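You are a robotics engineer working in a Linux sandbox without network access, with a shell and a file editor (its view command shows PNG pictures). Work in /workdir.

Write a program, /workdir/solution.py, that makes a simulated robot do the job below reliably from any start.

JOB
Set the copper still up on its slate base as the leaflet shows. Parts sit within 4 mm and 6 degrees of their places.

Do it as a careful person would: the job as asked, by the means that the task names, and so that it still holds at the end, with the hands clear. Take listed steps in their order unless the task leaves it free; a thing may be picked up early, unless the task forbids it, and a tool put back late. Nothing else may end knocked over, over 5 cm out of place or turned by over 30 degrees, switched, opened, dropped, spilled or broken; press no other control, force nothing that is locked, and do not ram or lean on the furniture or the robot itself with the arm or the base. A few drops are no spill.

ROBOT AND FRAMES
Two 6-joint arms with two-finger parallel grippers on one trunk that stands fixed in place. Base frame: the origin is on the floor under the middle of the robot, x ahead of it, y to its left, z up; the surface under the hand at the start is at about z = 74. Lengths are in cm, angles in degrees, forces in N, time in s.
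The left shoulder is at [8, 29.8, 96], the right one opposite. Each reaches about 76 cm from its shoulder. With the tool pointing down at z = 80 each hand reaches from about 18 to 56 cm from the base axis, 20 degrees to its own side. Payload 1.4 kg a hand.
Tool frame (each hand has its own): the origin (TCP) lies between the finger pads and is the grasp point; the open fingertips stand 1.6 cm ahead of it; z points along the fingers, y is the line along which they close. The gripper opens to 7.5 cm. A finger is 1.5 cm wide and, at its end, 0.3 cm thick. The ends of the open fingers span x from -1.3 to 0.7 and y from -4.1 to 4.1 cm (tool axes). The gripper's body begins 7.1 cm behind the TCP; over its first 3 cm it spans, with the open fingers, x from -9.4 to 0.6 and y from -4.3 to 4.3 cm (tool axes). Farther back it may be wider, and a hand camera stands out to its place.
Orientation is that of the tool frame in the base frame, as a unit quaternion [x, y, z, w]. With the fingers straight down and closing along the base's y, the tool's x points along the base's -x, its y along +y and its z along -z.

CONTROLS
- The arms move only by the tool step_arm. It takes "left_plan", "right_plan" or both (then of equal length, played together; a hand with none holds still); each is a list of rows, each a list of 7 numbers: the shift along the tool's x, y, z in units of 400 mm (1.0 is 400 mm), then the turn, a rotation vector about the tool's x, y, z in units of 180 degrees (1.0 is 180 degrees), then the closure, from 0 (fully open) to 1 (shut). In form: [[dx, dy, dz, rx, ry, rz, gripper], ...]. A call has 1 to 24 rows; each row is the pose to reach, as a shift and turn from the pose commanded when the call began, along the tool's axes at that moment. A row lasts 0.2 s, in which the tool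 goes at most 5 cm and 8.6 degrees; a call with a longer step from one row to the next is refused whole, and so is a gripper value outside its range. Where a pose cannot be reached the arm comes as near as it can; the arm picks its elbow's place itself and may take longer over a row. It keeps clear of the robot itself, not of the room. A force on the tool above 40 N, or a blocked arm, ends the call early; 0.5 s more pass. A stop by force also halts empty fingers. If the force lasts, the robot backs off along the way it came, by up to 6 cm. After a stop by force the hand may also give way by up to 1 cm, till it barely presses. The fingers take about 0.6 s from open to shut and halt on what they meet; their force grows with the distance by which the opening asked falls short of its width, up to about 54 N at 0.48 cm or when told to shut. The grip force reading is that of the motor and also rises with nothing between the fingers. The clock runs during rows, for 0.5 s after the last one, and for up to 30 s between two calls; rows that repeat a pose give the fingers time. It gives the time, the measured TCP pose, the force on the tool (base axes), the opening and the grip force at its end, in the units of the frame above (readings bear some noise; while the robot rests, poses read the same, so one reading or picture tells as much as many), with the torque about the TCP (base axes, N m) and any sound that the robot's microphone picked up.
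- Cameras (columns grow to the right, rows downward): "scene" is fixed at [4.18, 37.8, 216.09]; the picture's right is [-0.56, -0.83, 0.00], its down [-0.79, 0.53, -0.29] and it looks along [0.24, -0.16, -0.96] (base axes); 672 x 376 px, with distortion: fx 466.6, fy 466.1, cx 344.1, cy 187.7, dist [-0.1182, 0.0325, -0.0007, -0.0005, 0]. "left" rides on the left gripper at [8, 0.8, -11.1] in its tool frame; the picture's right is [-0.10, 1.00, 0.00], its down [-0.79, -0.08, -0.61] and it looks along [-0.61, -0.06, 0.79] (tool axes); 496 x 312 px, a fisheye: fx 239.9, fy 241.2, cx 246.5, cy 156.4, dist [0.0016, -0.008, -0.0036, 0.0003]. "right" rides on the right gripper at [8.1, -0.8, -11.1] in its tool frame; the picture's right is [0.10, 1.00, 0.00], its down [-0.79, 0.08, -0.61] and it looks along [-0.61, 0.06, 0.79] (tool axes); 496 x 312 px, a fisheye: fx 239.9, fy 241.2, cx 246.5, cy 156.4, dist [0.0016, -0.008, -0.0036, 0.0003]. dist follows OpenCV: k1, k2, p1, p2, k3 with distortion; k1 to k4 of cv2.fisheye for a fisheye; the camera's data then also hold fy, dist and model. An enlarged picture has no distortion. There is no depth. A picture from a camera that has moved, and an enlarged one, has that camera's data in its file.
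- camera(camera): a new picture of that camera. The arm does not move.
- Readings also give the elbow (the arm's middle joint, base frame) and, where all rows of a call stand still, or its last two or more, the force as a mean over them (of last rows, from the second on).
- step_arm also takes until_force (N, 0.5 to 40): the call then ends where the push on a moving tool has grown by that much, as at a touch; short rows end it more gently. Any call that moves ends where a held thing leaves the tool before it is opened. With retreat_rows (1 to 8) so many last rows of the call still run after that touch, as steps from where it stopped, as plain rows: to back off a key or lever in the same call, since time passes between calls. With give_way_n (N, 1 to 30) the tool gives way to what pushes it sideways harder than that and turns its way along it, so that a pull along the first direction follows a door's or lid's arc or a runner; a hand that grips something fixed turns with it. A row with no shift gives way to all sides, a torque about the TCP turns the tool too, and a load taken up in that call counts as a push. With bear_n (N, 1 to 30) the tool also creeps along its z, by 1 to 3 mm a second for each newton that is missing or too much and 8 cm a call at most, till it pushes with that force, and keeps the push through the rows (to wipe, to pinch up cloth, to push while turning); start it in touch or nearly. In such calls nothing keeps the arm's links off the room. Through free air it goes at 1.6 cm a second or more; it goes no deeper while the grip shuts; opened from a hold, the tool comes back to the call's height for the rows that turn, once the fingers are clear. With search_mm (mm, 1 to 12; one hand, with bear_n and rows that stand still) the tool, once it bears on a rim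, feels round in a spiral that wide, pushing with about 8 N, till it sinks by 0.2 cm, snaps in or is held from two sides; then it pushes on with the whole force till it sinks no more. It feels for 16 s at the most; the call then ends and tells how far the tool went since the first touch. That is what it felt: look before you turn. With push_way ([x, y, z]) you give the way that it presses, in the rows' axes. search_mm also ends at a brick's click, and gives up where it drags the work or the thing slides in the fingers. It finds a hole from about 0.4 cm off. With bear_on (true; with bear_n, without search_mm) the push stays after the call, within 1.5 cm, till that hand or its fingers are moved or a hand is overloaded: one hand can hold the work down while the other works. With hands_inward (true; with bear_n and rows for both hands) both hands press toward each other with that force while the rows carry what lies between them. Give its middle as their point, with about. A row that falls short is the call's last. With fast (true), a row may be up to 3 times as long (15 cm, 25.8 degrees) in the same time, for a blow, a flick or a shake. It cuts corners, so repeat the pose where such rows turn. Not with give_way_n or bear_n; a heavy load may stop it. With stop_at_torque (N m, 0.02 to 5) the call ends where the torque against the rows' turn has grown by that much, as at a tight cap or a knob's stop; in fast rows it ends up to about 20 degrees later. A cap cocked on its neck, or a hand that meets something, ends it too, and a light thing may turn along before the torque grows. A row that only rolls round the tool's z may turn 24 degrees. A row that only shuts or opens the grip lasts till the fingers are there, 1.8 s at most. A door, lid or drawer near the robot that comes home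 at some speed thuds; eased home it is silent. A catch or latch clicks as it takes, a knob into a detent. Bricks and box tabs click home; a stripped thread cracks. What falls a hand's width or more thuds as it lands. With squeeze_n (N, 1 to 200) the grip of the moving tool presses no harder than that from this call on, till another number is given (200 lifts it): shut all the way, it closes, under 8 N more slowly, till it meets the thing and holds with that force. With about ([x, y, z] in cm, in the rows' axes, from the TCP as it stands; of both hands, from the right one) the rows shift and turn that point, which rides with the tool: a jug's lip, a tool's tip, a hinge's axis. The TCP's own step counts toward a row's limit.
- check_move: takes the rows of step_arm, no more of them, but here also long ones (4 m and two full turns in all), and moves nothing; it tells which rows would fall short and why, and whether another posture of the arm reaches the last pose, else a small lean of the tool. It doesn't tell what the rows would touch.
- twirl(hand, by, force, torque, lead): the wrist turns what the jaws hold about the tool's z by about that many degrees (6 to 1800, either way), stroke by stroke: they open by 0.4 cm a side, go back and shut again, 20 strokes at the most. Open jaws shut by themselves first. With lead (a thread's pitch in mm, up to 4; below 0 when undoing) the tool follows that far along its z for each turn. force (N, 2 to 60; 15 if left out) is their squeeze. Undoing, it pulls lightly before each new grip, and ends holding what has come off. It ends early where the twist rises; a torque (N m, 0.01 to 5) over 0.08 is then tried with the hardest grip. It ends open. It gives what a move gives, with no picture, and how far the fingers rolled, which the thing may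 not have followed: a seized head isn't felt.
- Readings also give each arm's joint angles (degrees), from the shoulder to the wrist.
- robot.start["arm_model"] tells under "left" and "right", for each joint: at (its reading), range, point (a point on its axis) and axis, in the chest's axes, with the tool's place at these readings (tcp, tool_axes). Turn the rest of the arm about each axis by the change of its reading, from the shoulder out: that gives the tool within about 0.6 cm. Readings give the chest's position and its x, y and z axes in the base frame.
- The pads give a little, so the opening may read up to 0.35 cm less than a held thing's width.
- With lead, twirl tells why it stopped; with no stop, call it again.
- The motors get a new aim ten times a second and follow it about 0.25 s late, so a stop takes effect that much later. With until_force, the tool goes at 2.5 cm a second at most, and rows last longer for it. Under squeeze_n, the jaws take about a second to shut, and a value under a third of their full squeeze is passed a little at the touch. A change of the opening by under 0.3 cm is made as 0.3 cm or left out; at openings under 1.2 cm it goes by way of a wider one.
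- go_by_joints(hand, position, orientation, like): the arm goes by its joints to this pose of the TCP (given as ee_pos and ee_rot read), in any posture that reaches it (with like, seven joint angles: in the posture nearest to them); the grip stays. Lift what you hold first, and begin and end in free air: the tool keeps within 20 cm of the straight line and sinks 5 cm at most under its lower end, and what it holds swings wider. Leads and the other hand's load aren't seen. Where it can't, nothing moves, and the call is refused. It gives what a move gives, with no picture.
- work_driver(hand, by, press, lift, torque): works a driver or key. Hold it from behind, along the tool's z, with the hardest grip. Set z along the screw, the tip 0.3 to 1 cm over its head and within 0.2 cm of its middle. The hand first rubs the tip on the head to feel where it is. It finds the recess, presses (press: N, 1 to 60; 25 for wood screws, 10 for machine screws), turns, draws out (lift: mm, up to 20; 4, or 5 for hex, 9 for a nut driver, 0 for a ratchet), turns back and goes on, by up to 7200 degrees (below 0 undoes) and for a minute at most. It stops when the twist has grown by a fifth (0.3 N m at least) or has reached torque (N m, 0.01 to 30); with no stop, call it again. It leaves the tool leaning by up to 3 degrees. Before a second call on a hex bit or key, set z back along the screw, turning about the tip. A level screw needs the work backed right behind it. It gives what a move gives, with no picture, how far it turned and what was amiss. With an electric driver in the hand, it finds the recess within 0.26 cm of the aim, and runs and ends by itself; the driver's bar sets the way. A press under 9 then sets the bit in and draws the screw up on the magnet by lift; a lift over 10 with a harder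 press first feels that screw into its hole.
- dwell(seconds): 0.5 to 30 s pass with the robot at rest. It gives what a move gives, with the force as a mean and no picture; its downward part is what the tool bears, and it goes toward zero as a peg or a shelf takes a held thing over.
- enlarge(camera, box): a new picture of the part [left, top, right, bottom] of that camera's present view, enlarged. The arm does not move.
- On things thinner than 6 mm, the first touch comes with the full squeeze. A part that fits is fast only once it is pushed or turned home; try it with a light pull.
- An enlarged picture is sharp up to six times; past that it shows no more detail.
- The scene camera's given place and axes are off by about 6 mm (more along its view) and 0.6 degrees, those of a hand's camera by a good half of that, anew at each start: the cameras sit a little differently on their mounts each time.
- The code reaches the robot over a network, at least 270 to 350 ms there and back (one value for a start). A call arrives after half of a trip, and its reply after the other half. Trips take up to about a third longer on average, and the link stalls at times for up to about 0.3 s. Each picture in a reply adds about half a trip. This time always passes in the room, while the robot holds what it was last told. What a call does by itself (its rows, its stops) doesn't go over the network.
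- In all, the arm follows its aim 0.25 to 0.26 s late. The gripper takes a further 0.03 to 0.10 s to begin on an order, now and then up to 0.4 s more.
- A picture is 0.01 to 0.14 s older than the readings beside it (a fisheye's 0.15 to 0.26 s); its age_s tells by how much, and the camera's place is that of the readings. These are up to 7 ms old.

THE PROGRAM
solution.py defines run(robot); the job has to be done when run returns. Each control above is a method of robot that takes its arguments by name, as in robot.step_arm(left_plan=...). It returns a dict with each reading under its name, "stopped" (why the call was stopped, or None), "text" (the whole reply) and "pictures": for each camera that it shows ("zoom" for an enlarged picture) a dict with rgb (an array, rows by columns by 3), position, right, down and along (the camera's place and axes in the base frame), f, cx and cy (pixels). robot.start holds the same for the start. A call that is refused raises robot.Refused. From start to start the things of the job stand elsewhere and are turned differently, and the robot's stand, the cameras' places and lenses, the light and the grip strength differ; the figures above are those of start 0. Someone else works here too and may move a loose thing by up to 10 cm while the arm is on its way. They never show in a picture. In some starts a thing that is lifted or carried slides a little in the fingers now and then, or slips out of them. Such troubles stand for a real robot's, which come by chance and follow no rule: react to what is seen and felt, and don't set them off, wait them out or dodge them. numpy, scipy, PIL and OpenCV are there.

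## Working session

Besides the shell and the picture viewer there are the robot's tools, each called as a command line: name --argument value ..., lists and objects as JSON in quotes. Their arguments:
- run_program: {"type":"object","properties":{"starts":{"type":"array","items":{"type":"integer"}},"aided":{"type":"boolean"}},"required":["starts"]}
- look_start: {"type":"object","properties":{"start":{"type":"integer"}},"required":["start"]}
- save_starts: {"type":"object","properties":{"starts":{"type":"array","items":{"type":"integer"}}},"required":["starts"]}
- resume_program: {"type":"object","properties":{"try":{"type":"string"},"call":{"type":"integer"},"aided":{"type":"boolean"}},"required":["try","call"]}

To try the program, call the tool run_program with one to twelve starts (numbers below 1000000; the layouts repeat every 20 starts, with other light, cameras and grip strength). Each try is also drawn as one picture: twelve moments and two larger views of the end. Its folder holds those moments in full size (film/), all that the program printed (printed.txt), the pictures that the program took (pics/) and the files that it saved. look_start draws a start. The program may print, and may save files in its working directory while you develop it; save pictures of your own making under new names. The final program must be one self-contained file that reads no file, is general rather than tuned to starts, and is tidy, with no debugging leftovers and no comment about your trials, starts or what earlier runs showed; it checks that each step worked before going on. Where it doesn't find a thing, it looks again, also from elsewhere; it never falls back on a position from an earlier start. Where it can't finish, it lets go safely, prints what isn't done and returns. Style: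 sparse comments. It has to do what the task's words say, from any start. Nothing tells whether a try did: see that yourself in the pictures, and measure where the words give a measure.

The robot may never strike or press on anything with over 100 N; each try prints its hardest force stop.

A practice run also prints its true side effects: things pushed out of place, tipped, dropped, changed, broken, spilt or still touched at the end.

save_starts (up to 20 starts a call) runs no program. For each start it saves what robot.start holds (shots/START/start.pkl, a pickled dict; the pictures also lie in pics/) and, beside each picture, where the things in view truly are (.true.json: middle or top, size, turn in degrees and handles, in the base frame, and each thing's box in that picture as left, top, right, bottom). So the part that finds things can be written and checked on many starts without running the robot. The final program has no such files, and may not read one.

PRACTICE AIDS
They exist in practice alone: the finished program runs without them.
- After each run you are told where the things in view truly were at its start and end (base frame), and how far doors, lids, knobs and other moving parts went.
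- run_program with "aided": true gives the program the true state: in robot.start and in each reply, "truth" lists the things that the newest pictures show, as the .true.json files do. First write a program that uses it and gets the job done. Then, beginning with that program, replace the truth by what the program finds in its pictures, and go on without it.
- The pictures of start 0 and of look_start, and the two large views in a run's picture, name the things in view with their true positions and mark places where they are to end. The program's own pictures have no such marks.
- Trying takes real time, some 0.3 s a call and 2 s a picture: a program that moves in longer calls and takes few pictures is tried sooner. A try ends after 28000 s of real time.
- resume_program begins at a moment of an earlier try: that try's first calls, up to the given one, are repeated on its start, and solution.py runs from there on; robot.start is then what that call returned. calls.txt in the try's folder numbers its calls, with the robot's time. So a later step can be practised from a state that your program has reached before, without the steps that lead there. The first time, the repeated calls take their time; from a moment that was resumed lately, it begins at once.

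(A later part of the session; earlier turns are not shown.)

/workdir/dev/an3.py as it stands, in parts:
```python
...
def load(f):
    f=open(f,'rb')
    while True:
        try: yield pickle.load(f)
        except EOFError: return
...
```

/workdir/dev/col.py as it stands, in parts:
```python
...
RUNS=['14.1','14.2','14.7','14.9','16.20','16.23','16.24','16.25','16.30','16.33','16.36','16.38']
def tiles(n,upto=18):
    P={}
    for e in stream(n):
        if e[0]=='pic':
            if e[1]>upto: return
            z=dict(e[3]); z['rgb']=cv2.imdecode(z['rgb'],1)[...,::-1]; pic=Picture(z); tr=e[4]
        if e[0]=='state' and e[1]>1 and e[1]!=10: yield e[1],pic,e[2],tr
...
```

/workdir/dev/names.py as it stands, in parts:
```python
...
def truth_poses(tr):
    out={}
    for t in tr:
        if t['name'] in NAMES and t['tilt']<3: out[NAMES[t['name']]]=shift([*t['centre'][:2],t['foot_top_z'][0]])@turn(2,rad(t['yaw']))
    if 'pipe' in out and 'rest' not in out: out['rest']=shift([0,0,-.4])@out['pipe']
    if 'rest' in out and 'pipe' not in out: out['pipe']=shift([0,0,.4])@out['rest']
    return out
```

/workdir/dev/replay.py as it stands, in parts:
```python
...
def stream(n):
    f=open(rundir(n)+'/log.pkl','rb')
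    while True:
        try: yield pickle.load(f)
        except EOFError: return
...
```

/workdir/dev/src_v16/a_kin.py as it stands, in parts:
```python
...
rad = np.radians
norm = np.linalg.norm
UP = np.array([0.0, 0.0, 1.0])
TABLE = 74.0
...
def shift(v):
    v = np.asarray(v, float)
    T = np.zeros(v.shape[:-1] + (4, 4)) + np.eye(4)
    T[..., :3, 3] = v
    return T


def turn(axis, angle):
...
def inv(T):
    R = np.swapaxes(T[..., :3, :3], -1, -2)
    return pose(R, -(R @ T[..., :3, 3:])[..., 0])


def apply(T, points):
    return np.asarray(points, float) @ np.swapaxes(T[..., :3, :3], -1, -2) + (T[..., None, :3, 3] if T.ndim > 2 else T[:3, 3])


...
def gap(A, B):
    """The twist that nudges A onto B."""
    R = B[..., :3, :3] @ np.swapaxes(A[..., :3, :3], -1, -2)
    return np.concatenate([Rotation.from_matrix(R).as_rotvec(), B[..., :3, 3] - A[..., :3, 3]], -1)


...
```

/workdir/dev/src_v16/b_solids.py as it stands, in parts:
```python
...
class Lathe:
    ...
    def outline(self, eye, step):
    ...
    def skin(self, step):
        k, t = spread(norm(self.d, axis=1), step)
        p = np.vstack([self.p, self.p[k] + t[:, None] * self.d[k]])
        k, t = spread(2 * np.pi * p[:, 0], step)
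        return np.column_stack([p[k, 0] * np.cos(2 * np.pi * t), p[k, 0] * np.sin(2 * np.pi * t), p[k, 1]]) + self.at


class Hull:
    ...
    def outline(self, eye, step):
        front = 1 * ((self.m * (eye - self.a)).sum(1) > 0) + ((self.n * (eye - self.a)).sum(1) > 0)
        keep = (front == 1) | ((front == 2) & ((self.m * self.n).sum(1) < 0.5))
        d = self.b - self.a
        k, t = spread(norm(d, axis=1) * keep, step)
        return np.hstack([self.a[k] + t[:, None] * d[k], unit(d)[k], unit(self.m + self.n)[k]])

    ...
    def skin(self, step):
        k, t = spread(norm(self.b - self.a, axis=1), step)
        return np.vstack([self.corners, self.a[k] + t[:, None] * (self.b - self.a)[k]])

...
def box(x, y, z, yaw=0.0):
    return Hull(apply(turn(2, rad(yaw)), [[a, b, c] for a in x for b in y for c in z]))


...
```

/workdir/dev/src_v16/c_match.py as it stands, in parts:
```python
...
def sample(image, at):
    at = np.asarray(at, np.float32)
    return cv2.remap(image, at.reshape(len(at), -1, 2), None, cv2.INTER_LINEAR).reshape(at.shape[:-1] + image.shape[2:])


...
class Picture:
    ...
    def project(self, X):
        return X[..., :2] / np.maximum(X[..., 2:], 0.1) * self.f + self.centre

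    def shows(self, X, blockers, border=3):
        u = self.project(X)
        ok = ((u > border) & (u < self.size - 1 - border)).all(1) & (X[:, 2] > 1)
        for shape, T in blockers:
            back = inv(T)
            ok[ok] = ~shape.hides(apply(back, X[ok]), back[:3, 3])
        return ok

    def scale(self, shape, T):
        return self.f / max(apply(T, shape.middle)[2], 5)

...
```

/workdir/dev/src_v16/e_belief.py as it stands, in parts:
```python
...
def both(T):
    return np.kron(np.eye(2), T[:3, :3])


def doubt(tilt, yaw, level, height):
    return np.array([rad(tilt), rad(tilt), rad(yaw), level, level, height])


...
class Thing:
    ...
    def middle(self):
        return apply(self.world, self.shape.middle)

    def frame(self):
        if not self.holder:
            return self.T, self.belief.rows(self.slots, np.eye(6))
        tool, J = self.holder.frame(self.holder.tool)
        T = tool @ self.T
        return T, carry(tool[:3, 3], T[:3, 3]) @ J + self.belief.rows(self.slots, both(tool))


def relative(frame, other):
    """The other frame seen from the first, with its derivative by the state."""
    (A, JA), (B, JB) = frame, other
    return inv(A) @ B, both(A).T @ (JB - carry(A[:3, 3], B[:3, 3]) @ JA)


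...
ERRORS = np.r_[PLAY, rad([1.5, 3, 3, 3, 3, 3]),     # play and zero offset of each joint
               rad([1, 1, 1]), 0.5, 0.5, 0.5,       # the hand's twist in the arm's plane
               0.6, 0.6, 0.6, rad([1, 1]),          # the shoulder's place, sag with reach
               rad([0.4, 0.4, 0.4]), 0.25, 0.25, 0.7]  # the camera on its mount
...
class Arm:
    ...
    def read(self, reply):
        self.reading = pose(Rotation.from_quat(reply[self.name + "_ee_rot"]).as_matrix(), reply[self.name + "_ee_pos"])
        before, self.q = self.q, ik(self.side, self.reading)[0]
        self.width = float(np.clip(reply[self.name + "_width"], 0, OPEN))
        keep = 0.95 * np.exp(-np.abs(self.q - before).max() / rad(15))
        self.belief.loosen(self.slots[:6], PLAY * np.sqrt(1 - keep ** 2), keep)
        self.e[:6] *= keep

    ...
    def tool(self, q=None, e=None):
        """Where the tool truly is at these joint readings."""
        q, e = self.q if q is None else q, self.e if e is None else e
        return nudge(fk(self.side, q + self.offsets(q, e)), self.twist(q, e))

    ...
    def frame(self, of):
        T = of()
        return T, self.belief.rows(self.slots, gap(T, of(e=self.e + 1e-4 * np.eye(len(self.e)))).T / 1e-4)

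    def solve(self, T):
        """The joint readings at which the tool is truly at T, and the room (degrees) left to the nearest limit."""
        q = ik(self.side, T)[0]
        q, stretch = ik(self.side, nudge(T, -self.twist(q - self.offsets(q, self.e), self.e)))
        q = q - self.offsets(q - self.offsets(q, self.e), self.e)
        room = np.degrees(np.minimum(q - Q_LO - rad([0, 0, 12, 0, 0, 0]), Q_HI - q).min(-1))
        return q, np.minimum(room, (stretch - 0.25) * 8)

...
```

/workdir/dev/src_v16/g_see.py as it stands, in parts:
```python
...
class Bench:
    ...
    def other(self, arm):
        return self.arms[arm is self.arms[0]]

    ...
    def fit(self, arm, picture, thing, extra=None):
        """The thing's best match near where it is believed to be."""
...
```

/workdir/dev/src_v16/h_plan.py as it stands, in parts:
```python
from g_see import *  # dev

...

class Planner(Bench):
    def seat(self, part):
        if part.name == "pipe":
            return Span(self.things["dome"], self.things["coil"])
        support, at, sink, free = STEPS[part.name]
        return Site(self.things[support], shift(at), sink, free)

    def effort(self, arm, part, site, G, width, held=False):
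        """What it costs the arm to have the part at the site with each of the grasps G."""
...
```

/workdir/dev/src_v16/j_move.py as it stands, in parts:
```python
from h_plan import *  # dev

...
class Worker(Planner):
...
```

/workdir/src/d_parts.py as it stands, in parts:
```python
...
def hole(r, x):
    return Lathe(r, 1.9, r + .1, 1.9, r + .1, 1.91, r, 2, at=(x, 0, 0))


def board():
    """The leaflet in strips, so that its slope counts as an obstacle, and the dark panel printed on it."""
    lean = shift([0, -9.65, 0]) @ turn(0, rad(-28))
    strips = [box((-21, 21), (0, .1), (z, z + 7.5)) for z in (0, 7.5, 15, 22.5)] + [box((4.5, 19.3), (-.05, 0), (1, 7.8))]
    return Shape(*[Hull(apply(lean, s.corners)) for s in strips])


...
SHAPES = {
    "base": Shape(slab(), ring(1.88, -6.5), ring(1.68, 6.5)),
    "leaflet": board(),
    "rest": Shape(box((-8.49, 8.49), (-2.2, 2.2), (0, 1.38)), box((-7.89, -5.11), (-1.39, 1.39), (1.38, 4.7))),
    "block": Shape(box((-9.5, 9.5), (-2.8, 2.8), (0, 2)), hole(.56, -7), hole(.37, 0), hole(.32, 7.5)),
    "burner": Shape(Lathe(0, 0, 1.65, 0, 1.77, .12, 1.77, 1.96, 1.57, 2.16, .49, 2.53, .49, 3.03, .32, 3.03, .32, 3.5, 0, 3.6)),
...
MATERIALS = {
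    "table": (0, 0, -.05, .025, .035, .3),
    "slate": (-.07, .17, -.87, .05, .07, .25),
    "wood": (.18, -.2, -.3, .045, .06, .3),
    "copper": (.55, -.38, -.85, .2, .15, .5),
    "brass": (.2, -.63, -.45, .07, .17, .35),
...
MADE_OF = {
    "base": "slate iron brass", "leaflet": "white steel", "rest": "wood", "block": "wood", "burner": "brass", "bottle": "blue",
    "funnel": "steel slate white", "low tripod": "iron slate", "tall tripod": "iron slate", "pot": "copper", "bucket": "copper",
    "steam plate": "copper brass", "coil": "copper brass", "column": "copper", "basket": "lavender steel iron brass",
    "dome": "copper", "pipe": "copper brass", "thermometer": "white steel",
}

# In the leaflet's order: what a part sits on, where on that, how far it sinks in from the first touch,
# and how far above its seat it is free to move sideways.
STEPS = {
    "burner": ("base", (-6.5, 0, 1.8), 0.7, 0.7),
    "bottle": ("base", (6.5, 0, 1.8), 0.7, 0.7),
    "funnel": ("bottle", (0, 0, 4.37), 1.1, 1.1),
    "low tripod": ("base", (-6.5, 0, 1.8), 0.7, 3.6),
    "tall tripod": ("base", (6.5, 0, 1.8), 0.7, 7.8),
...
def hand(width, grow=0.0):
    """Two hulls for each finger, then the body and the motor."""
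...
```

View /workdir/dev/a.png

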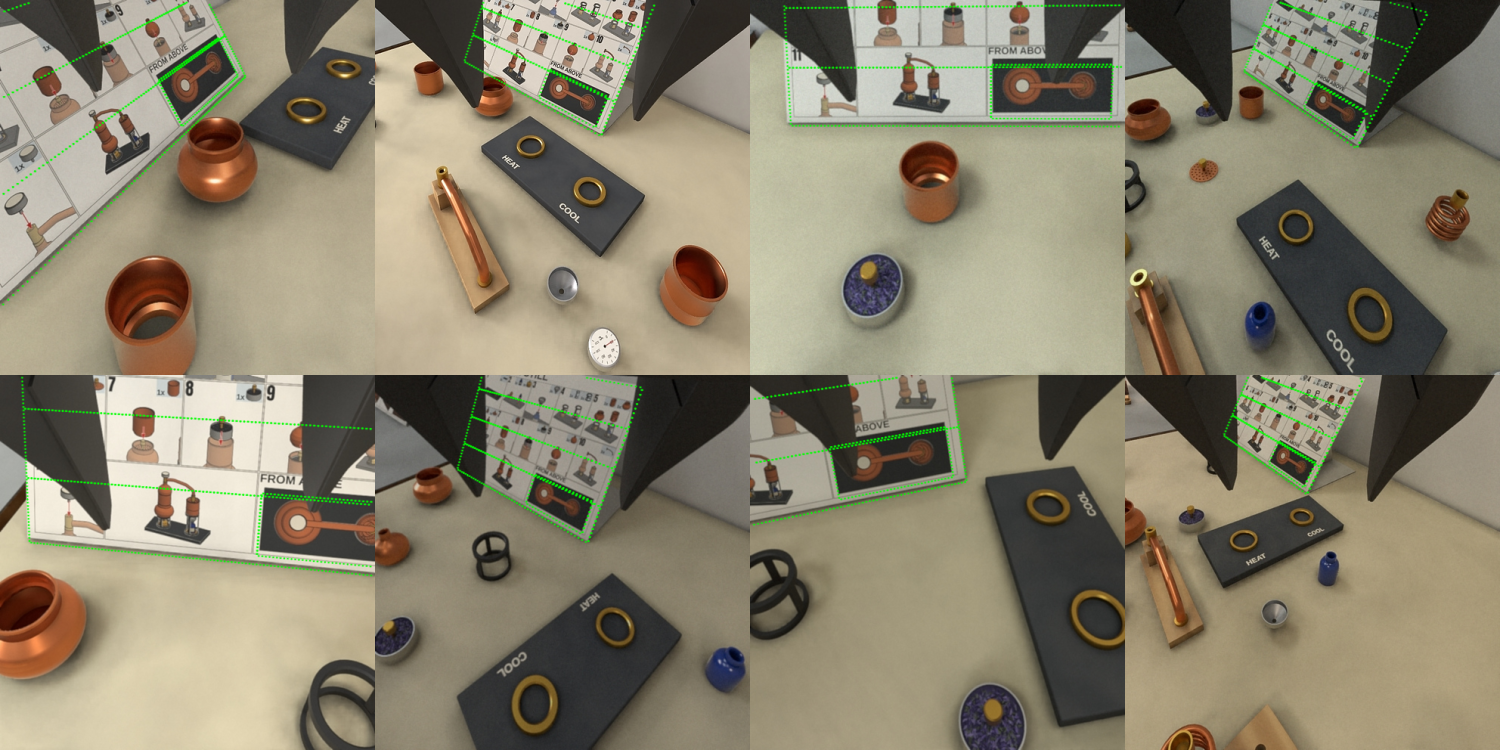

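```bash
cd /workdir/src; python3 - <<'E'
s=open('d_parts.py').read()
s=s.replace('''[box((-21, 21), (0, .1), (z, z + 7.5)) for z in (0, 7.5, 15, 22.5)] + [box((4.5, 19.3), (-.05, 0), (1, 7.8))]''',
'''[box((-21, 21), (0, .02), z) for z in ((.2, 9.5), (9.5, 18.3), (18.3, 30))] + [box((4.5, 19.3), (-.02, 0), (1.35, 8.1))]''')
s=s.replace('"base": "slate iron brass"','"base": "slate iron"')
s=s.replace('''# In the leaflet's order''','''
# Things that don't look the same all round: the turn (degrees) after which they do, and the step to search it by.
FACETS = {"base": (180, 10), "leaflet": (360, 10), "rest": (360, 12), "block": (180, 12), "pipe": (360, 10),
          "low tripod": (120, 30), "tall tripod": (120, 30), "coil": (360, 90)}

# Spots that are lighter than those opposite: the base's labels, and the wood across from the block's wide hole.
MARKS = {"base": [[x + d, y, 1.8] for x in (-6.5, 6.5) for d in np.linspace(-2, 2, 21) for y in (-4, -4.4, -4.8)],
         "block": [[6.8 + x, y, 2] for x in (-.2, 0, .2) for y in (-.25, 0, .25)]}

# In the leaflet's order'''.lstrip('\n'))
open('d_parts.py','w').write(s)
E
git -C /workdir status >/dev/null 2>&1; mv h_plan.py i_plan.py; sed -i 's/from g_see import/from h_find import/' i_plan.py; sed -i 's/from h_plan import/from i_plan import/' j_move.py; sed -i 's/class Planner(Bench)/class Planner(Finder)/' i_plan.py
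cat > h_find.py <<'E'
from g_see import *  # dev


# ---------------------------------------------------------------- finding things
# Colour proposes poses on the table; the outline decides among them.

UNSEEN = 0.25


@lru_cache(maxsize=None)
def resting(name, fallen):
    """The poses in which a thing stands or lies on a level top, its middle over the origin."""
    shape = SHAPES[name]
    period, step = FACETS.get(name, (1, 1))
    poses = turn(2, rad(np.arange(0, period, step)))
    if fallen:
        tilts = turn(0, rad(np.arange(0, 360 if name == "pipe" else 183, 2)))
        height = -apply(tilts, shape.corners - shape.skin.mean(0))[..., 2].min(1)
        stable = tilts[[k for k in range(8, len(tilts) - 1 - 6 * (name == "pipe")) if height[k] == height[k - 3:k + 4].min()]]
        poses = (turn(2, rad(np.arange(0, 360, 15)))[:, None, None] @ stable[:, None] @ (poses[:1] if name == "pipe" else poses[::2])).reshape(-1, 4, 4)
    poses[:, :3, 3] = -apply(poses, shape.middle[None])[:, 0]
    poses[:, 2, 3] -= apply(poses, shape.corners)[..., 2].min(1) - 0.4 * (name == "pipe" and not fallen)
    return poses


@lru_cache(maxsize=None)
def probes(name):
    """Some points on a thing, followed by as many around it."""
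    shape, rng = SHAPES[name], np.random.default_rng(0)
    points = rng.choice(shape.skin, 70, replace=False) - shape.middle
    inward = 1 if name in STEPS else rng.uniform(0.6, 0.97, (70, 1))
    return shape.middle + np.vstack([points * inward, points * (1 + min(0.6, 5 / shape.radius))])


class Colours:
    """How likely each pixel is of each material that no known thing accounts for."""

    def __init__(self, picture, camera, known):
        self.picture, self.camera = picture, camera
        tone = np.log(cv2.pyrDown(picture.rgb) + 6) @ np.float32([[1, 0, 0], [-1, -1, 1], [0, 1, 0]])
        x, y, _ = self.on_level(2 * np.argwhere(tone[..., 0] < np.inf)[::7, ::-1], TABLE).T
        near = tone.reshape(-1, 3)[::7][np.argsort(np.maximum(np.abs(x - 45) / 21, np.abs(y) / 55).clip(1), kind="stable")
                                        [:max(800, ((np.abs(x - 45) < 21) & (np.abs(y) < 55)).sum())]]
        tone -= np.median(near[near[:, 2] > np.percentile(near[:, 2], 80) - 0.6], 0)
        table = np.float32(list(MATERIALS.values()))[:, None, None]
        odds = (1 + (((tone - table[..., :3]) / table[..., 3:]) ** 2).sum(-1) / 6) ** -4.5 / table[..., 3:].prod(-1)
        odds[0] *= 4
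        self.maps = dict(zip(MATERIALS, odds / odds.sum(0)))
        for materials, shape, T in known:
            self.cover(materials, shape, T)

    def on_level(self, pixels, height):
        rays = np.column_stack([(pixels - self.picture.centre) / self.picture.f, np.ones(len(pixels))]) @ self.camera[:3, :3].T
        return self.camera[:3, 3] + rays * ((height - self.camera[2, 3]) / np.minimum(rays[:, 2], -0.01))[..., None]

    def cover(self, materials, shape, T):
        mask = np.zeros(self.maps["table"].shape, np.uint8)
        for solid in shape.solids:
            X = apply(T, solid.corners)
            if X[:, 2].min() > 0.5:
                cv2.fillConvexPoly(mask, cv2.convexHull((self.picture.project(X) / 2).astype(np.int32)), 1)
        for m in materials:
            self.maps[m][cv2.dilate(mask, np.ones((5, 5))) > 0] = np.nan

    def of(self, name):
        return np.nan_to_num(sum(self.maps[m] for m in MADE_OF[name].split()), nan=UNSEEN)

    def agreement(self, name, poses, share):
        """How much of a thing's colour lies on it and how much around it, at each of these poses."""
        u = self.picture.project(apply(inv(self.camera) @ poses, probes(name))) / 2
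        return (sample(share - UNSEEN, u) + UNSEEN).reshape(len(poses), 2, -1).mean(2).T

    def proposals(self, name, fallen, level, count):
        shape, share = SHAPES[name], cv2.GaussianBlur(self.of(name), (0, 0), 1.0)
        size = self.picture.f / 80 * shape.radius
        step = int(np.clip(size / 10, 2, 8))
        density = cv2.GaussianBlur((share - UNSEEN).clip(0), (0, 0), min(size / 3, 15))[::step, ::step]
        order = np.argsort(-density.ravel())[:min((density > 0.08).sum(), 900)]
        if not len(order):
            return []
        pixels = 2 * step * np.column_stack(np.unravel_index(order, density.shape))[:, ::-1]
        rests = resting(name, fallen)
        heights = apply(rests, shape.middle[None])[:, 0, 2]
        found = []
        for rest, height in zip(rests, heights):
            floor = level(self.on_level(pixels, TABLE + height))
            poses = shift(self.on_level(pixels, floor + height) - height * UP) @ rest
            on, around = self.agreement(name, poses, share)
            merit = np.where((np.abs(poses[:, 0, 3] - 55) < 40) & (np.abs(poses[:, 1, 3]) < 70), on - 0.7 * around, -1)
            for _ in range(3):
                k = merit.argmax()
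                found.append((merit[k], poses[k]))
                merit[norm(poses[:, :3, 3] - poses[k, :3, 3], axis=1) < 0.6 * shape.radius] = -1
        found.sort(key=lambda f: -f[0])
        return [T for merit, T in found[:count] if merit > max(0.14, 0.5 * found[0][0])]


class Finder(Bench):
    def level(self, points):
        """The height of what lies under some points: the table or the base."""
        base = self.things["base"]
        return TABLE + 1.8 * base.known * (np.abs(apply(inv(base.world), points)[:, :2]) < [13, 6]).all(1)

    def colours(self, arm, picture):
        back = inv(arm.camera())
        known = [(MADE_OF[t.name].split(), t.shape, back @ t.world) for t in self.things.values() if t.known]
        return Colours(picture, arm.camera(), known + [(MATERIALS, hand(round(a.width, 1), 0.1), back @ a.tool()) for a in self.arms])

    @staticmethod
    def freedom(thing, fallen):
        return doubt(8, 10, 0.7, 0.3) if fallen else doubt(0.3, 12, 0.5 + 0.06 * thing.shape.radius, 0.05)

    def sightings(self, arm, picture, colours, thing, fallen):
        blockers, share, name = self.blockers(arm, thing), colours.of(thing.name), thing.name
        camera = arm.frame(arm.camera)
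        R = both(inv(camera[0]))
        for T in colours.proposals(name, fallen, self.level, 16 if fallen else 7 if name in FACETS else 3):
            T, J = relative(camera, (T, 0 * camera[1]))
            if picture.shows(apply(T, probes(name)[:70]), blockers).mean() < (0.3 if name == "leaflet" else 0.7):
                continue
            cov = J @ self.belief.P @ J.T + R @ np.diag(self.freedom(thing, fallen) ** 2) @ R.T
            match = picture.fit(thing.shape, T, cov, blockers, 1)
            if match.score > 0.3:
                match = max(match, picture.fit(thing.shape, match.T, 0.2 * cov, blockers, 1), key=lambda m: m.score)
                on, around = colours.agreement(name, (camera[0] @ match.T)[None], share)[:, 0]
                shown = picture.shows(apply(match.T, probes(name)[:70]), blockers).mean()
                yield match, on, around, shown
E
cd ../dev; cat > fd1.py <<'E'
# all candidates of all types in the logged tiles, with the logged camera
from col import *
def truth(n):
    out={}
    for e in stream(n):
        if e[0]=='pic':
            if e[1]>18: return out
            out.update(truth_poses(e[4]))
def one(n):
    TR=truth(n); st=next(stream(n))[1]
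    class R: start=st
    b=Worker(R); A={a.name:a for a in b.arms}; rows=[]
    for k,pic,s,tr in tiles(n):
        a=A[s['arm']]; a.q,a.e=s['q'],s['e']; o=b.other(a); o.q=o.solve(s['tools'][o.name][0])[0]; b.belief.P*=0; b.belief.P[a.slots,a.slots]=(ERRORS*.05)**2
        C=b.colours(a,pic)
        for m,t in b.things.items():
            t0=time.time()
            for match,on,ar,sh in b.sightings(a,pic,C,t,False):
                W=a.camera()@match.T; mid=apply(W,t.shape.middle); d={x:norm((apply(T,SHAPES[x].middle)-mid)[:2]) for x,T in TR.items()}; near=min(d,key=d.get)
                yaw=np.degrees(gap(W,TR[m])[2]) if m in TR else 0; per=FACETS.get(m,(1,))[0]; yaw=(yaw+per/2)%per-per/2
                rows.append((n,k,m,d.get(m,-1),yaw,near,d[near],match.score,on,ar,sh,match.count))
            rows.append((n,k,m,'time',time.time()-t0))
    return rows
if __name__=='__main__':
    from multiprocessing import Pool
    with Pool(2) as p: rows=sum(p.map(one,RUNS,1),[])
    pickle.dump(rows,open('/tmp/fd1.pkl','wb'))
E
cat > fd2.py <<'E'
from col import *
rows=pickle.load(open('/tmp/fd1.pkl','rb')); T=[r for r in rows if r[3]=='time']; rows=[r for r in rows if r[3]!='time']
for m in SHAPES:
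    R=[r for r in rows if r[2]==m and r[3]>=0]; tol=3 if m=='leaflet' else 1.5
    good=lambda r:r[3]<tol and (abs(r[4])<12 or m=='coil')
    best={}
    for r in R:
        if good(r) and r[7]>best.get(r[:2],[0]*9)[7]: best[r[:2]]=r
    G=np.array([r[7:11] for r in best.values()]); per=[sum(k[0]==n for k in best) for n in RUNS]; top=[max([r[7] for k,r in best.items() if k[0]==n],default=0) for n in RUNS]
    bad=sorted([r for r in R if not good(r) and (r[:2] not in best or r[7]>best[r[:2]][7] or r[3]>4)],key=lambda r:-r[7]-.5*(r[8]-.7*r[9]))[:4]
    f=lambda v:' '.join(f'{x*100:.0f}' for x in v)
    print(f"{m:12} t{np.mean([t[4] for t in T if t[2]==m]):.2f} n {''.join(map(str,per))} mintop {min(top)*100:.0f} e {f(np.percentile(G[:,0],[5,25,50]))} on {f(np.percentile(G[:,1],[5,50]))} ar {f(np.percentile(G[:,2],[50,95]))} | "+'; '.join(f"{r[0]}:{r[1]} {r[5][:4]}{r[6]:.0f} {f(r[7:11])}" for r in bad))
E
time python3 fd1.py && python3 fd2.py
```

```text
base         t0.15 n 898688989878 mintop 66 e 61 64 71 on 43 63 ar 31 36 | 14.2:15 bott8 49 52 34 59; 16.23:5 bott7 47 49 31 57; 14.2:18 base10 47 41 27 37; 14.2:18 base10 46 41 27 37
leaflet      t0.12 n 201121001101 mintop 0 e 44 65 69 on 38 47 ar 20 29 | 16.38:7 dome20 84 24 21 86; 14.9:7 low 19 83 21 23 89; 14.1:7 colu26 66 31 23 63; 16.23:15 funn15 51 33 16 50
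rest         t0.10 n 534252363543 mintop 54 e 42 58 63 on 59 68 ar 13 21 | 16.38:2 pipe1 56 81 8 84; 14.1:12 rest3 54 77 19 96; 16.23:4 pipe0 62 57 21 73; 16.20:9 rest0 62 55 20 47
block        t0.07 n 121111321131 mintop 56 e 51 61 65 on 61 88 ar 14 26 | 16.24:16 tall22 44 96 46 100; 14.7:16 buck47 45 90 42 91; 16.36:16 buck42 44 93 45 100; 16.30:16 ther48 43 90 41 91
burner       t0.05 n 232121351331 mintop 61 e 59 62 67 on 60 71 ar 27 31 | 16.24:11 base7 45 56 19 100; 16.20:11 base7 50 38 15 100; 16.38:4 base6 52 40 25 76; 14.1:11 base6 52 35 19 100
bottle       t0.02 n 473252746437 mintop 53 e 55 60 63 on 37 58 ar 20 29 | 
funnel       t0.05 n 621111642361 mintop 59 e 54 59 61 on 33 59 ar 18 30 | 14.9:6 low 8 35 93 65 100; 16.20:17 ther0 44 40 16 67; 14.1:11 ther0 35 62 28 100; 14.1:2 leaf16 36 95 83 100
low tripod   t0.18 n 212310120131 mintop 0 e 60 64 67 on 58 71 ar 13 25 | 16.30:8 low 0 72 75 9 100; 16.30:8 low 0 71 74 10 100; 16.30:8 low 0 69 73 10 100; 16.30:8 low 0 67 70 9 100
tall tripod  t0.16 n 322101111313 mintop 0 e 58 60 65 on 46 64 ar 18 25 | 16.20:17 tall0 60 62 14 100; 16.25:15 tall0 53 71 28 84; 16.20:17 tall0 54 60 22 100; 16.20:17 tall0 51 57 12 100
pot          t0.06 n 534634213254 mintop 60 e 54 59 63 on 56 76 ar 27 34 | 16.20:11 pot2 70 78 33 81; 16.24:15 buck0 53 49 20 83; 16.24:15 buck0 53 49 20 83; 14.7:2 buck2 44 64 35 100
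bucket       t0.06 n 534343326327 mintop 61 e 56 63 65 on 49 72 ar 24 33 | 16.23:11 pot2 58 95 45 100; 16.20:11 pot2 60 89 43 96; 14.2:11 pot1 56 97 46 100; 14.1:6 pot0 52 99 36 100
steam plate  t0.06 n 355262042512 mintop 0 e 65 69 71 on 69 77 ar 37 45 | 14.9:13 coil2 54 81 47 90; 16.20:13 coil2 51 79 48 86; 14.1:18 bott6 54 79 57 100; 14.1:17 coil5 49 89 60 100
coil         t0.17 n 241232421233 mintop 53 e 47 54 57 on 69 85 ar 28 33 | 16.38:8 stea2 31 60 23 66; 14.2:5 coil3 33 50 18 76; 16.36:4 coil2 32 44 18 89
column       t0.06 n 352321151214 mintop 56 e 52 56 59 on 56 72 ar 21 35 | 14.7:2 buck2 65 79 29 100; 14.7:2 buck3 64 80 29 100; 14.7:2 buck1 64 77 28 100; 16.23:2 buck4 61 79 37 100
basket       t0.07 n 322244673366 mintop 52 e 50 54 56 on 44 55 ar 22 32 | 16.24:11 base7 48 60 28 100; 16.24:12 base6 46 63 27 100; 16.25:11 base6 45 66 32 100; 16.30:11 base7 45 66 33 100
dome         t0.05 n 211123145643 mintop 67 e 62 65 69 on 58 72 ar 24 31 | 14.2:18 buck0 62 51 17 54; 14.9:4 colu2 46 82 24 100; 14.1:15 buck3 44 94 36 100; 14.7:8 colu1 50 74 26 100
pipe         t0.19 n 444232464553 mintop 70 e 51 68 71 on 63 84 ar 22 31 | 14.7:11 rest2 48 67 36 73; 14.2:2 coil3 38 76 26 100; 16.25:4 bloc19 36 87 39 91; 16.25:9 pot16 40 82 48 100
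thermometer  t0.05 n 423231233143 mintop 50 e 45 51 56 on 52 61 ar 25 30 | 16.25:2 funn0 67 69 22 100; 16.24:3 funn0 69 61 20 100; 16.24:2 funn0 64 68 25 100; 16.36:3 funn0 61 61 20 100
real	2m45.525s
user	5m22.064s
sys	0m1.067s
```

```bash
cd /workdir/dev; sed -i 's/"funnel": "steel slate white"/"funnel": "steel slate"/; s/"thermometer": "white steel"/"thermometer": "white"/' ../src/d_parts.py; sed -i 's/for m,t in b.things.items():/for m,t in [(m,b.things[m]) for m in (sys.argv[1].split(",") if sys.argv[1:] else SHAPES)]:/; s#/tmp/fd1.pkl.,.wb.#/tmp/fd1"+"b"*len(sys.argv[1:])+".pkl","wb"#; s#open(./tmp/fd1"#open("/tmp/fd1"#' fd1.py; python3 fd1.py funnel,thermometer; cat > fd3.py <<'E'
from col import *
rows=[r for r in pickle.load(open('/tmp/fd1.pkl','rb')) if r[2] not in('funnel','thermometer')]+pickle.load(open('/tmp/fd1b.pkl','rb')); rows=[r for r in rows if r[3]!='time']
mer=lambda r:r[7]+.4*(r[8]-.7*r[9])
for m in ('low tripod','tall tripod'): print(m,[(n,round(max(R,key=mer)[4])) for n in RUNS for R in [[r for r in rows if r[0]==n and r[2]==m and 0<=r[3]<1.5]] if R])
for m in list(STEPS)+['rest','block']:
    out=[]; own=[]
    for key in sorted({r[:2] for r in rows}):
        R=[r for r in rows if r[:2]==key and r[5]==m and r[6]<4 and r[10]>.85 and r[2] not in('base','leaflet') and {r[2],m}!={'pipe','rest'}]
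        a=[r for r in R if r[2]==m and r[3]<1.5]; b=[r for r in R if r[2]!=m]
        if a: own.append(max(map(mer,a)))
        if b: out.append((max(map(mer,a),default=0)-max(map(mer,b)),max(map(mer,b)),max(b,key=mer)[2],key))
    out=sorted(o for o in out if o[1]>.62)
    print(m.ljust(12),'own',*[f'{x*100:.0f}' for x in np.percentile(own,[0,10,50])],len(own),'|',*[f'{o[0]*100:.0f}/{o[1]*100:.0f}{o[2][:4]}' for o in out[:12]])
E
python3 fd3.py
```

```text
low tripod [('14.1', 1), ('14.2', 1), ('14.7', 0), ('14.9', -1), ('16.20', 1), ('16.24', 0), ('16.25', -1), ('16.30', -20), ('16.33', 0), ('16.36', 0), ('16.38', 0)]
tall tripod [('14.1', 0), ('14.2', -1), ('14.7', 0), ('14.9', 0), ('16.20', -20), ('16.23', -1), ('16.24', -1), ('16.25', 0), ('16.30', 1), ('16.33', -1), ('16.36', 1), ('16.38', 0)]
burner       own 78 80 87 25 |
bottle       own 63 73 80 43 |
funnel       own 66 68 76 26 | -68/68ther -64/64ther
low tripod   own 78 85 93 14 |
tall tripod  own 62 80 83 15 |
pot          own 68 77 84 30 | -83/83buck -73/73buck -67/67buck 1/83buck 1/82buck 3/75buck 3/76buck 4/81buck 5/71buck 6/78buck 6/73buck 6/77buck
bucket       own 61 79 89 31 | 8/89colu 9/83colu 13/80colu 14/67dome 15/75colu 15/68colu 21/65colu 22/72colu 22/68colu 22/67colu 24/68colu 24/65colu
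steam plate  own 78 86 92 33 |
coil         own 69 79 82 26 | -73/73stea -70/70stea -63/63stea 16/64stea 16/66stea 28/63stea
column       own 72 76 82 27 | -64/64dome 0/81buck 4/82buck 6/78buck 6/79buck 7/80buck 7/65buck 11/72buck 11/72buck 13/67buck 13/68buck 14/67buck
basket       own 59 67 73 43 |
dome         own 84 86 94 26 |
pipe         own 41 51 93 23 | -62/62bloc
thermometer  own 58 65 69 27 |
rest         own 50 70 89 26 |
block        own 76 86 97 13 | 31/66rest 33/63rest 42/66rest 44/65rest
```

```bash
cd /workdir/src; python3 - <<'E'
s=open('h_find.py').read()
a=s.index('    def cover('); b=s.index('    def of(')
s=s[:a]+'''    def silhouette(self, shape, T, grow):
        mask = np.zeros(self.maps["table"].shape, np.uint8)
        for solid in shape.solids:
            X = apply(T, solid.corners)
            if X[:, 2].max() > 1:
                cv2.fillConvexPoly(mask, cv2.convexHull((self.picture.project(X[X[:, 2] > 1]) / 2 + 0.5).astype(np.int32)), 1)
        return cv2.distanceTransform(1 - mask, cv2.DIST_L2, 3) <= grow * self.picture.scale(shape, T) / 2

'''+s[b:]
s=s.replace('''        for materials, shape, T in known:
            self.cover(materials, shape, T)
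''','''        for materials, shape, T in known:
            covered = self.silhouette(shape, T, 0.25)
            for m in materials:
                self.maps[m][covered] = np.nan
''')
s=s.replace('''    def proposals(''','''    def spill(self, shape, T, share):
        """How much of a thing's colour lies just outside its outline."""
        rim = self.silhouette(shape, T, 0.7) & ~self.silhouette(shape, T, 0.2)
        return share[rim].sum() / max(rim.sum(), 1)

    def proposals(''')
s=s.replace('''                on, around = colours.agreement(name, (camera[0] @ match.T)[None], share)[:, 0]
''','''                on, around = colours.agreement(name, (camera[0] @ match.T)[None], share)[0, 0], colours.spill(thing.shape, match.T, share)
''')
open('h_find.py','w').write(s)
s=open('d_parts.py').read()
s=s.replace('(120, 30)','(120, 12)')
open('d_parts.py','w').write(s)
E
cd ../dev; python3 fd1.py; sed -i "s/^rows=.*/rows=[r for r in pickle.load(open('\/tmp\/fd1.pkl','rb')) if r[3]!='time']/; s/^mer=.*/mer=lambda r:r[7]+.4*r[8]-float(sys.argv[1])*r[9]/" fd3.py; python3 fd3.py 1.0;  python3 fd2.py | cut -c1-200
```

```text
low tripod [('14.1', 1), ('14.2', 1), ('14.7', 0), ('14.9', -1), ('16.20', 1), ('16.24', 0), ('16.25', -1), ('16.30', 0), ('16.33', 0), ('16.36', 0), ('16.38', 0)]
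tall tripod [('14.1', 0), ('14.2', -1), ('14.7', 0), ('14.9', 0), ('16.20', 0), ('16.23', -1), ('16.24', -1), ('16.25', 0), ('16.30', 1), ('16.33', -1), ('16.36', 1), ('16.38', 0)]
burner       own 83 88 93 25 |
bottle       own 69 77 85 43 |
funnel       own 64 69 79 27 | -65/65ther 18/64ther
low tripod   own 80 88 96 14 |
tall tripod  own 50 78 87 16 |
pot          own 61 77 89 30 | -68/68buck 16/68buck 24/64buck 26/63buck
bucket       own 65 84 96 31 | 22/65dome 25/69colu 28/71colu 29/75colu 30/75colu 31/69colu 32/63pot 33/67colu 39/63dome
steam plate  own 83 97 101 33 |
coil         own 76 82 88 26 | -65/65stea 25/63colu
column       own 69 79 88 26 | -71/71dome 0/89buck 5/83buck 6/81buck 7/81buck 8/84buck 8/80buck 11/77buck 12/75buck 12/63buck 13/73buck 13/73buck
basket       own 60 68 75 43 |
dome         own 88 92 98 26 |
pipe         own 21 42 96 23 |
thermometer  own 57 65 74 25 |
rest         own 33 69 90 26 |
block        own 72 82 98 13 |
base         t0.13 n 898688979878 mintop 66 e 61 64 71 on 43 63 ar 3 14 | 16.23:5 bott7 47 49 18 57; 14.1:15 funn8 52 43 29 50; 14.2:15 bott8 49 52 42 59; 14.2:18 base10 47 40 21 37
leaflet      t0.11 n 101120002101 mintop 0 e 38 50 66 on 37 45 ar 14 47 | 16.38:7 dome20 84 25 13 86; 14.9:7 low 19 83 21 11 89; 14.1:7 colu26 66 27 20 63; 16.33:15 bott15 53 31 15 49
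rest         t0.09 n 534252363543 mintop 54 e 42 58 63 on 59 67 ar 3 9 | 16.38:2 pipe1 56 81 2 84; 14.1:12 rest3 54 77 5 96; 16.20:9 rest0 62 55 6 47; 16.23:4 pipe0 62 58 11 73
block        t0.06 n 121111321131 mintop 56 e 51 61 67 on 51 81 ar 6 11 | 16.20:16 ther43 47 82 29 91; 16.36:16 buck42 44 89 35 100; 16.24:16 tall22 44 96 51 100; 16.24:11 pipe1 44 50 3 100
burner       t0.04 n 232121351231 mintop 60 e 59 62 68 on 60 71 ar 0 6 | 16.24:11 base7 45 56 18 100; 16.38:15 coil2 41 41 1 67; 16.38:15 coil2 41 41 1 67; 16.38:4 base6 52 37 27 76
bottle       t0.02 n 373252736437 mintop 53 e 54 59 63 on 37 58 ar 0 4 | 
funnel       t0.04 n 421111442341 mintop 59 e 54 59 62 on 23 46 ar 1 5 | 16.38:7 leaf18 36 62 30 100; 16.24:7 dome27 35 64 34 94; 16.38:7 leaf18 35 60 30 100; 16.24:7 dome27 34 64 34 97
low tripod   t0.19 n 212310121131 mintop 0 e 60 64 67 on 57 72 ar 1 7 | 16.30:15 tall0 43 54 11 94; 16.30:15 tall0 43 54 11 94; 16.24:16 tall0 36 64 10 100; 14.1:18 tall0 41 55 16 100
tall tripod  t0.17 n 322111121312 mintop 58 e 58 60 65 on 52 65 ar 0 8 | 14.7:8 low 0 39 46 9 77; 14.7:8 low 0 39 46 9 77; 16.20:9 low 0 34 45 9 100; 14.7:8 low 0 32 43 7 79
pot          t0.06 n 434634113254 mintop 60 e 54 59 63 on 55 76 ar 1 13 | 16.20:11 pot2 70 78 1 81; 16.24:15 buck0 53 49 0 83; 16.24:15 buck0 53 49 0 83; 14.7:2 buck1 44 64 7 100
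bucket       t0.05 n 534343326327 mintop 62 e 56 63 66 on 46 72 ar 0 12 | 16.23:11 pot2 58 95 27 100; 16.20:11 pot2 60 89 27 96; 14.1:6 colu0 68 51 0 86; 14.2:11 pot1 56 97 32 100
steam plate  t0.05 n 355272052411 mintop 0 e 65 69 71 on 68 77 ar 0 3 | 14.9:13 coil2 54 81 22 90; 16.20:13 coil2 51 79 27 86; 14.2:11 coil2 47 77 33 100; 16.24:13 coil3 41 90 41 100
coil         t0.15 n 241232421233 mintop 53 e 47 54 57 on 69 83 ar 0 11 | 16.38:8 stea2 31 60 0 66; 16.36:4 coil2 32 44 7 89
column       t0.05 n 341321151214 mintop 56 e 53 56 59 on 56 71 ar 0 9 | 14.7:2 buck2 65 79 22 100; 14.7:2 buck3 64 80 23 100; 14.7:2 buck1 64 77 20 100; 16.23:2 buck3 62 78 24 100
basket       t0.06 n 322244673366 mintop 52 e 50 54 56 on 41 55 ar 2 10 | 16.24:12 base6 46 63 16 100; 16.24:11 base7 48 60 21 100; 14.1:11 base7 45 64 20 100; 16.30:11 base7 45 66 23 100
dome         t0.05 n 211123145643 mintop 67 e 62 65 69 on 56 71 ar 0 10 | 14.2:18 buck0 62 51 1 54; 14.7:8 colu1 50 74 1 100; 14.9:4 colu2 46 82 2 100; 14.1:15 buck3 44 94 18 100
pipe         t0.16 n 444231464553 mintop 70 e 62 69 71 on 67 84 ar 2 7 | 14.1:11 rest1 45 79 10 100; 14.7:11 rest2 48 67 12 73; 14.2:2 coil3 38 76 20 100; 16.25:9 pot16 40 82 45 100
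thermometer  t0.04 n 432231233133 mintop 50 e 45 50 55 on 43 54 ar 0 8 | 16.24:5 funn0 62 21 5 100; 16.24:5 funn0 61 21 5 100; 16.24:5 funn0 61 21 5 100; 14.2:12 colu13 44 77 39 83
```

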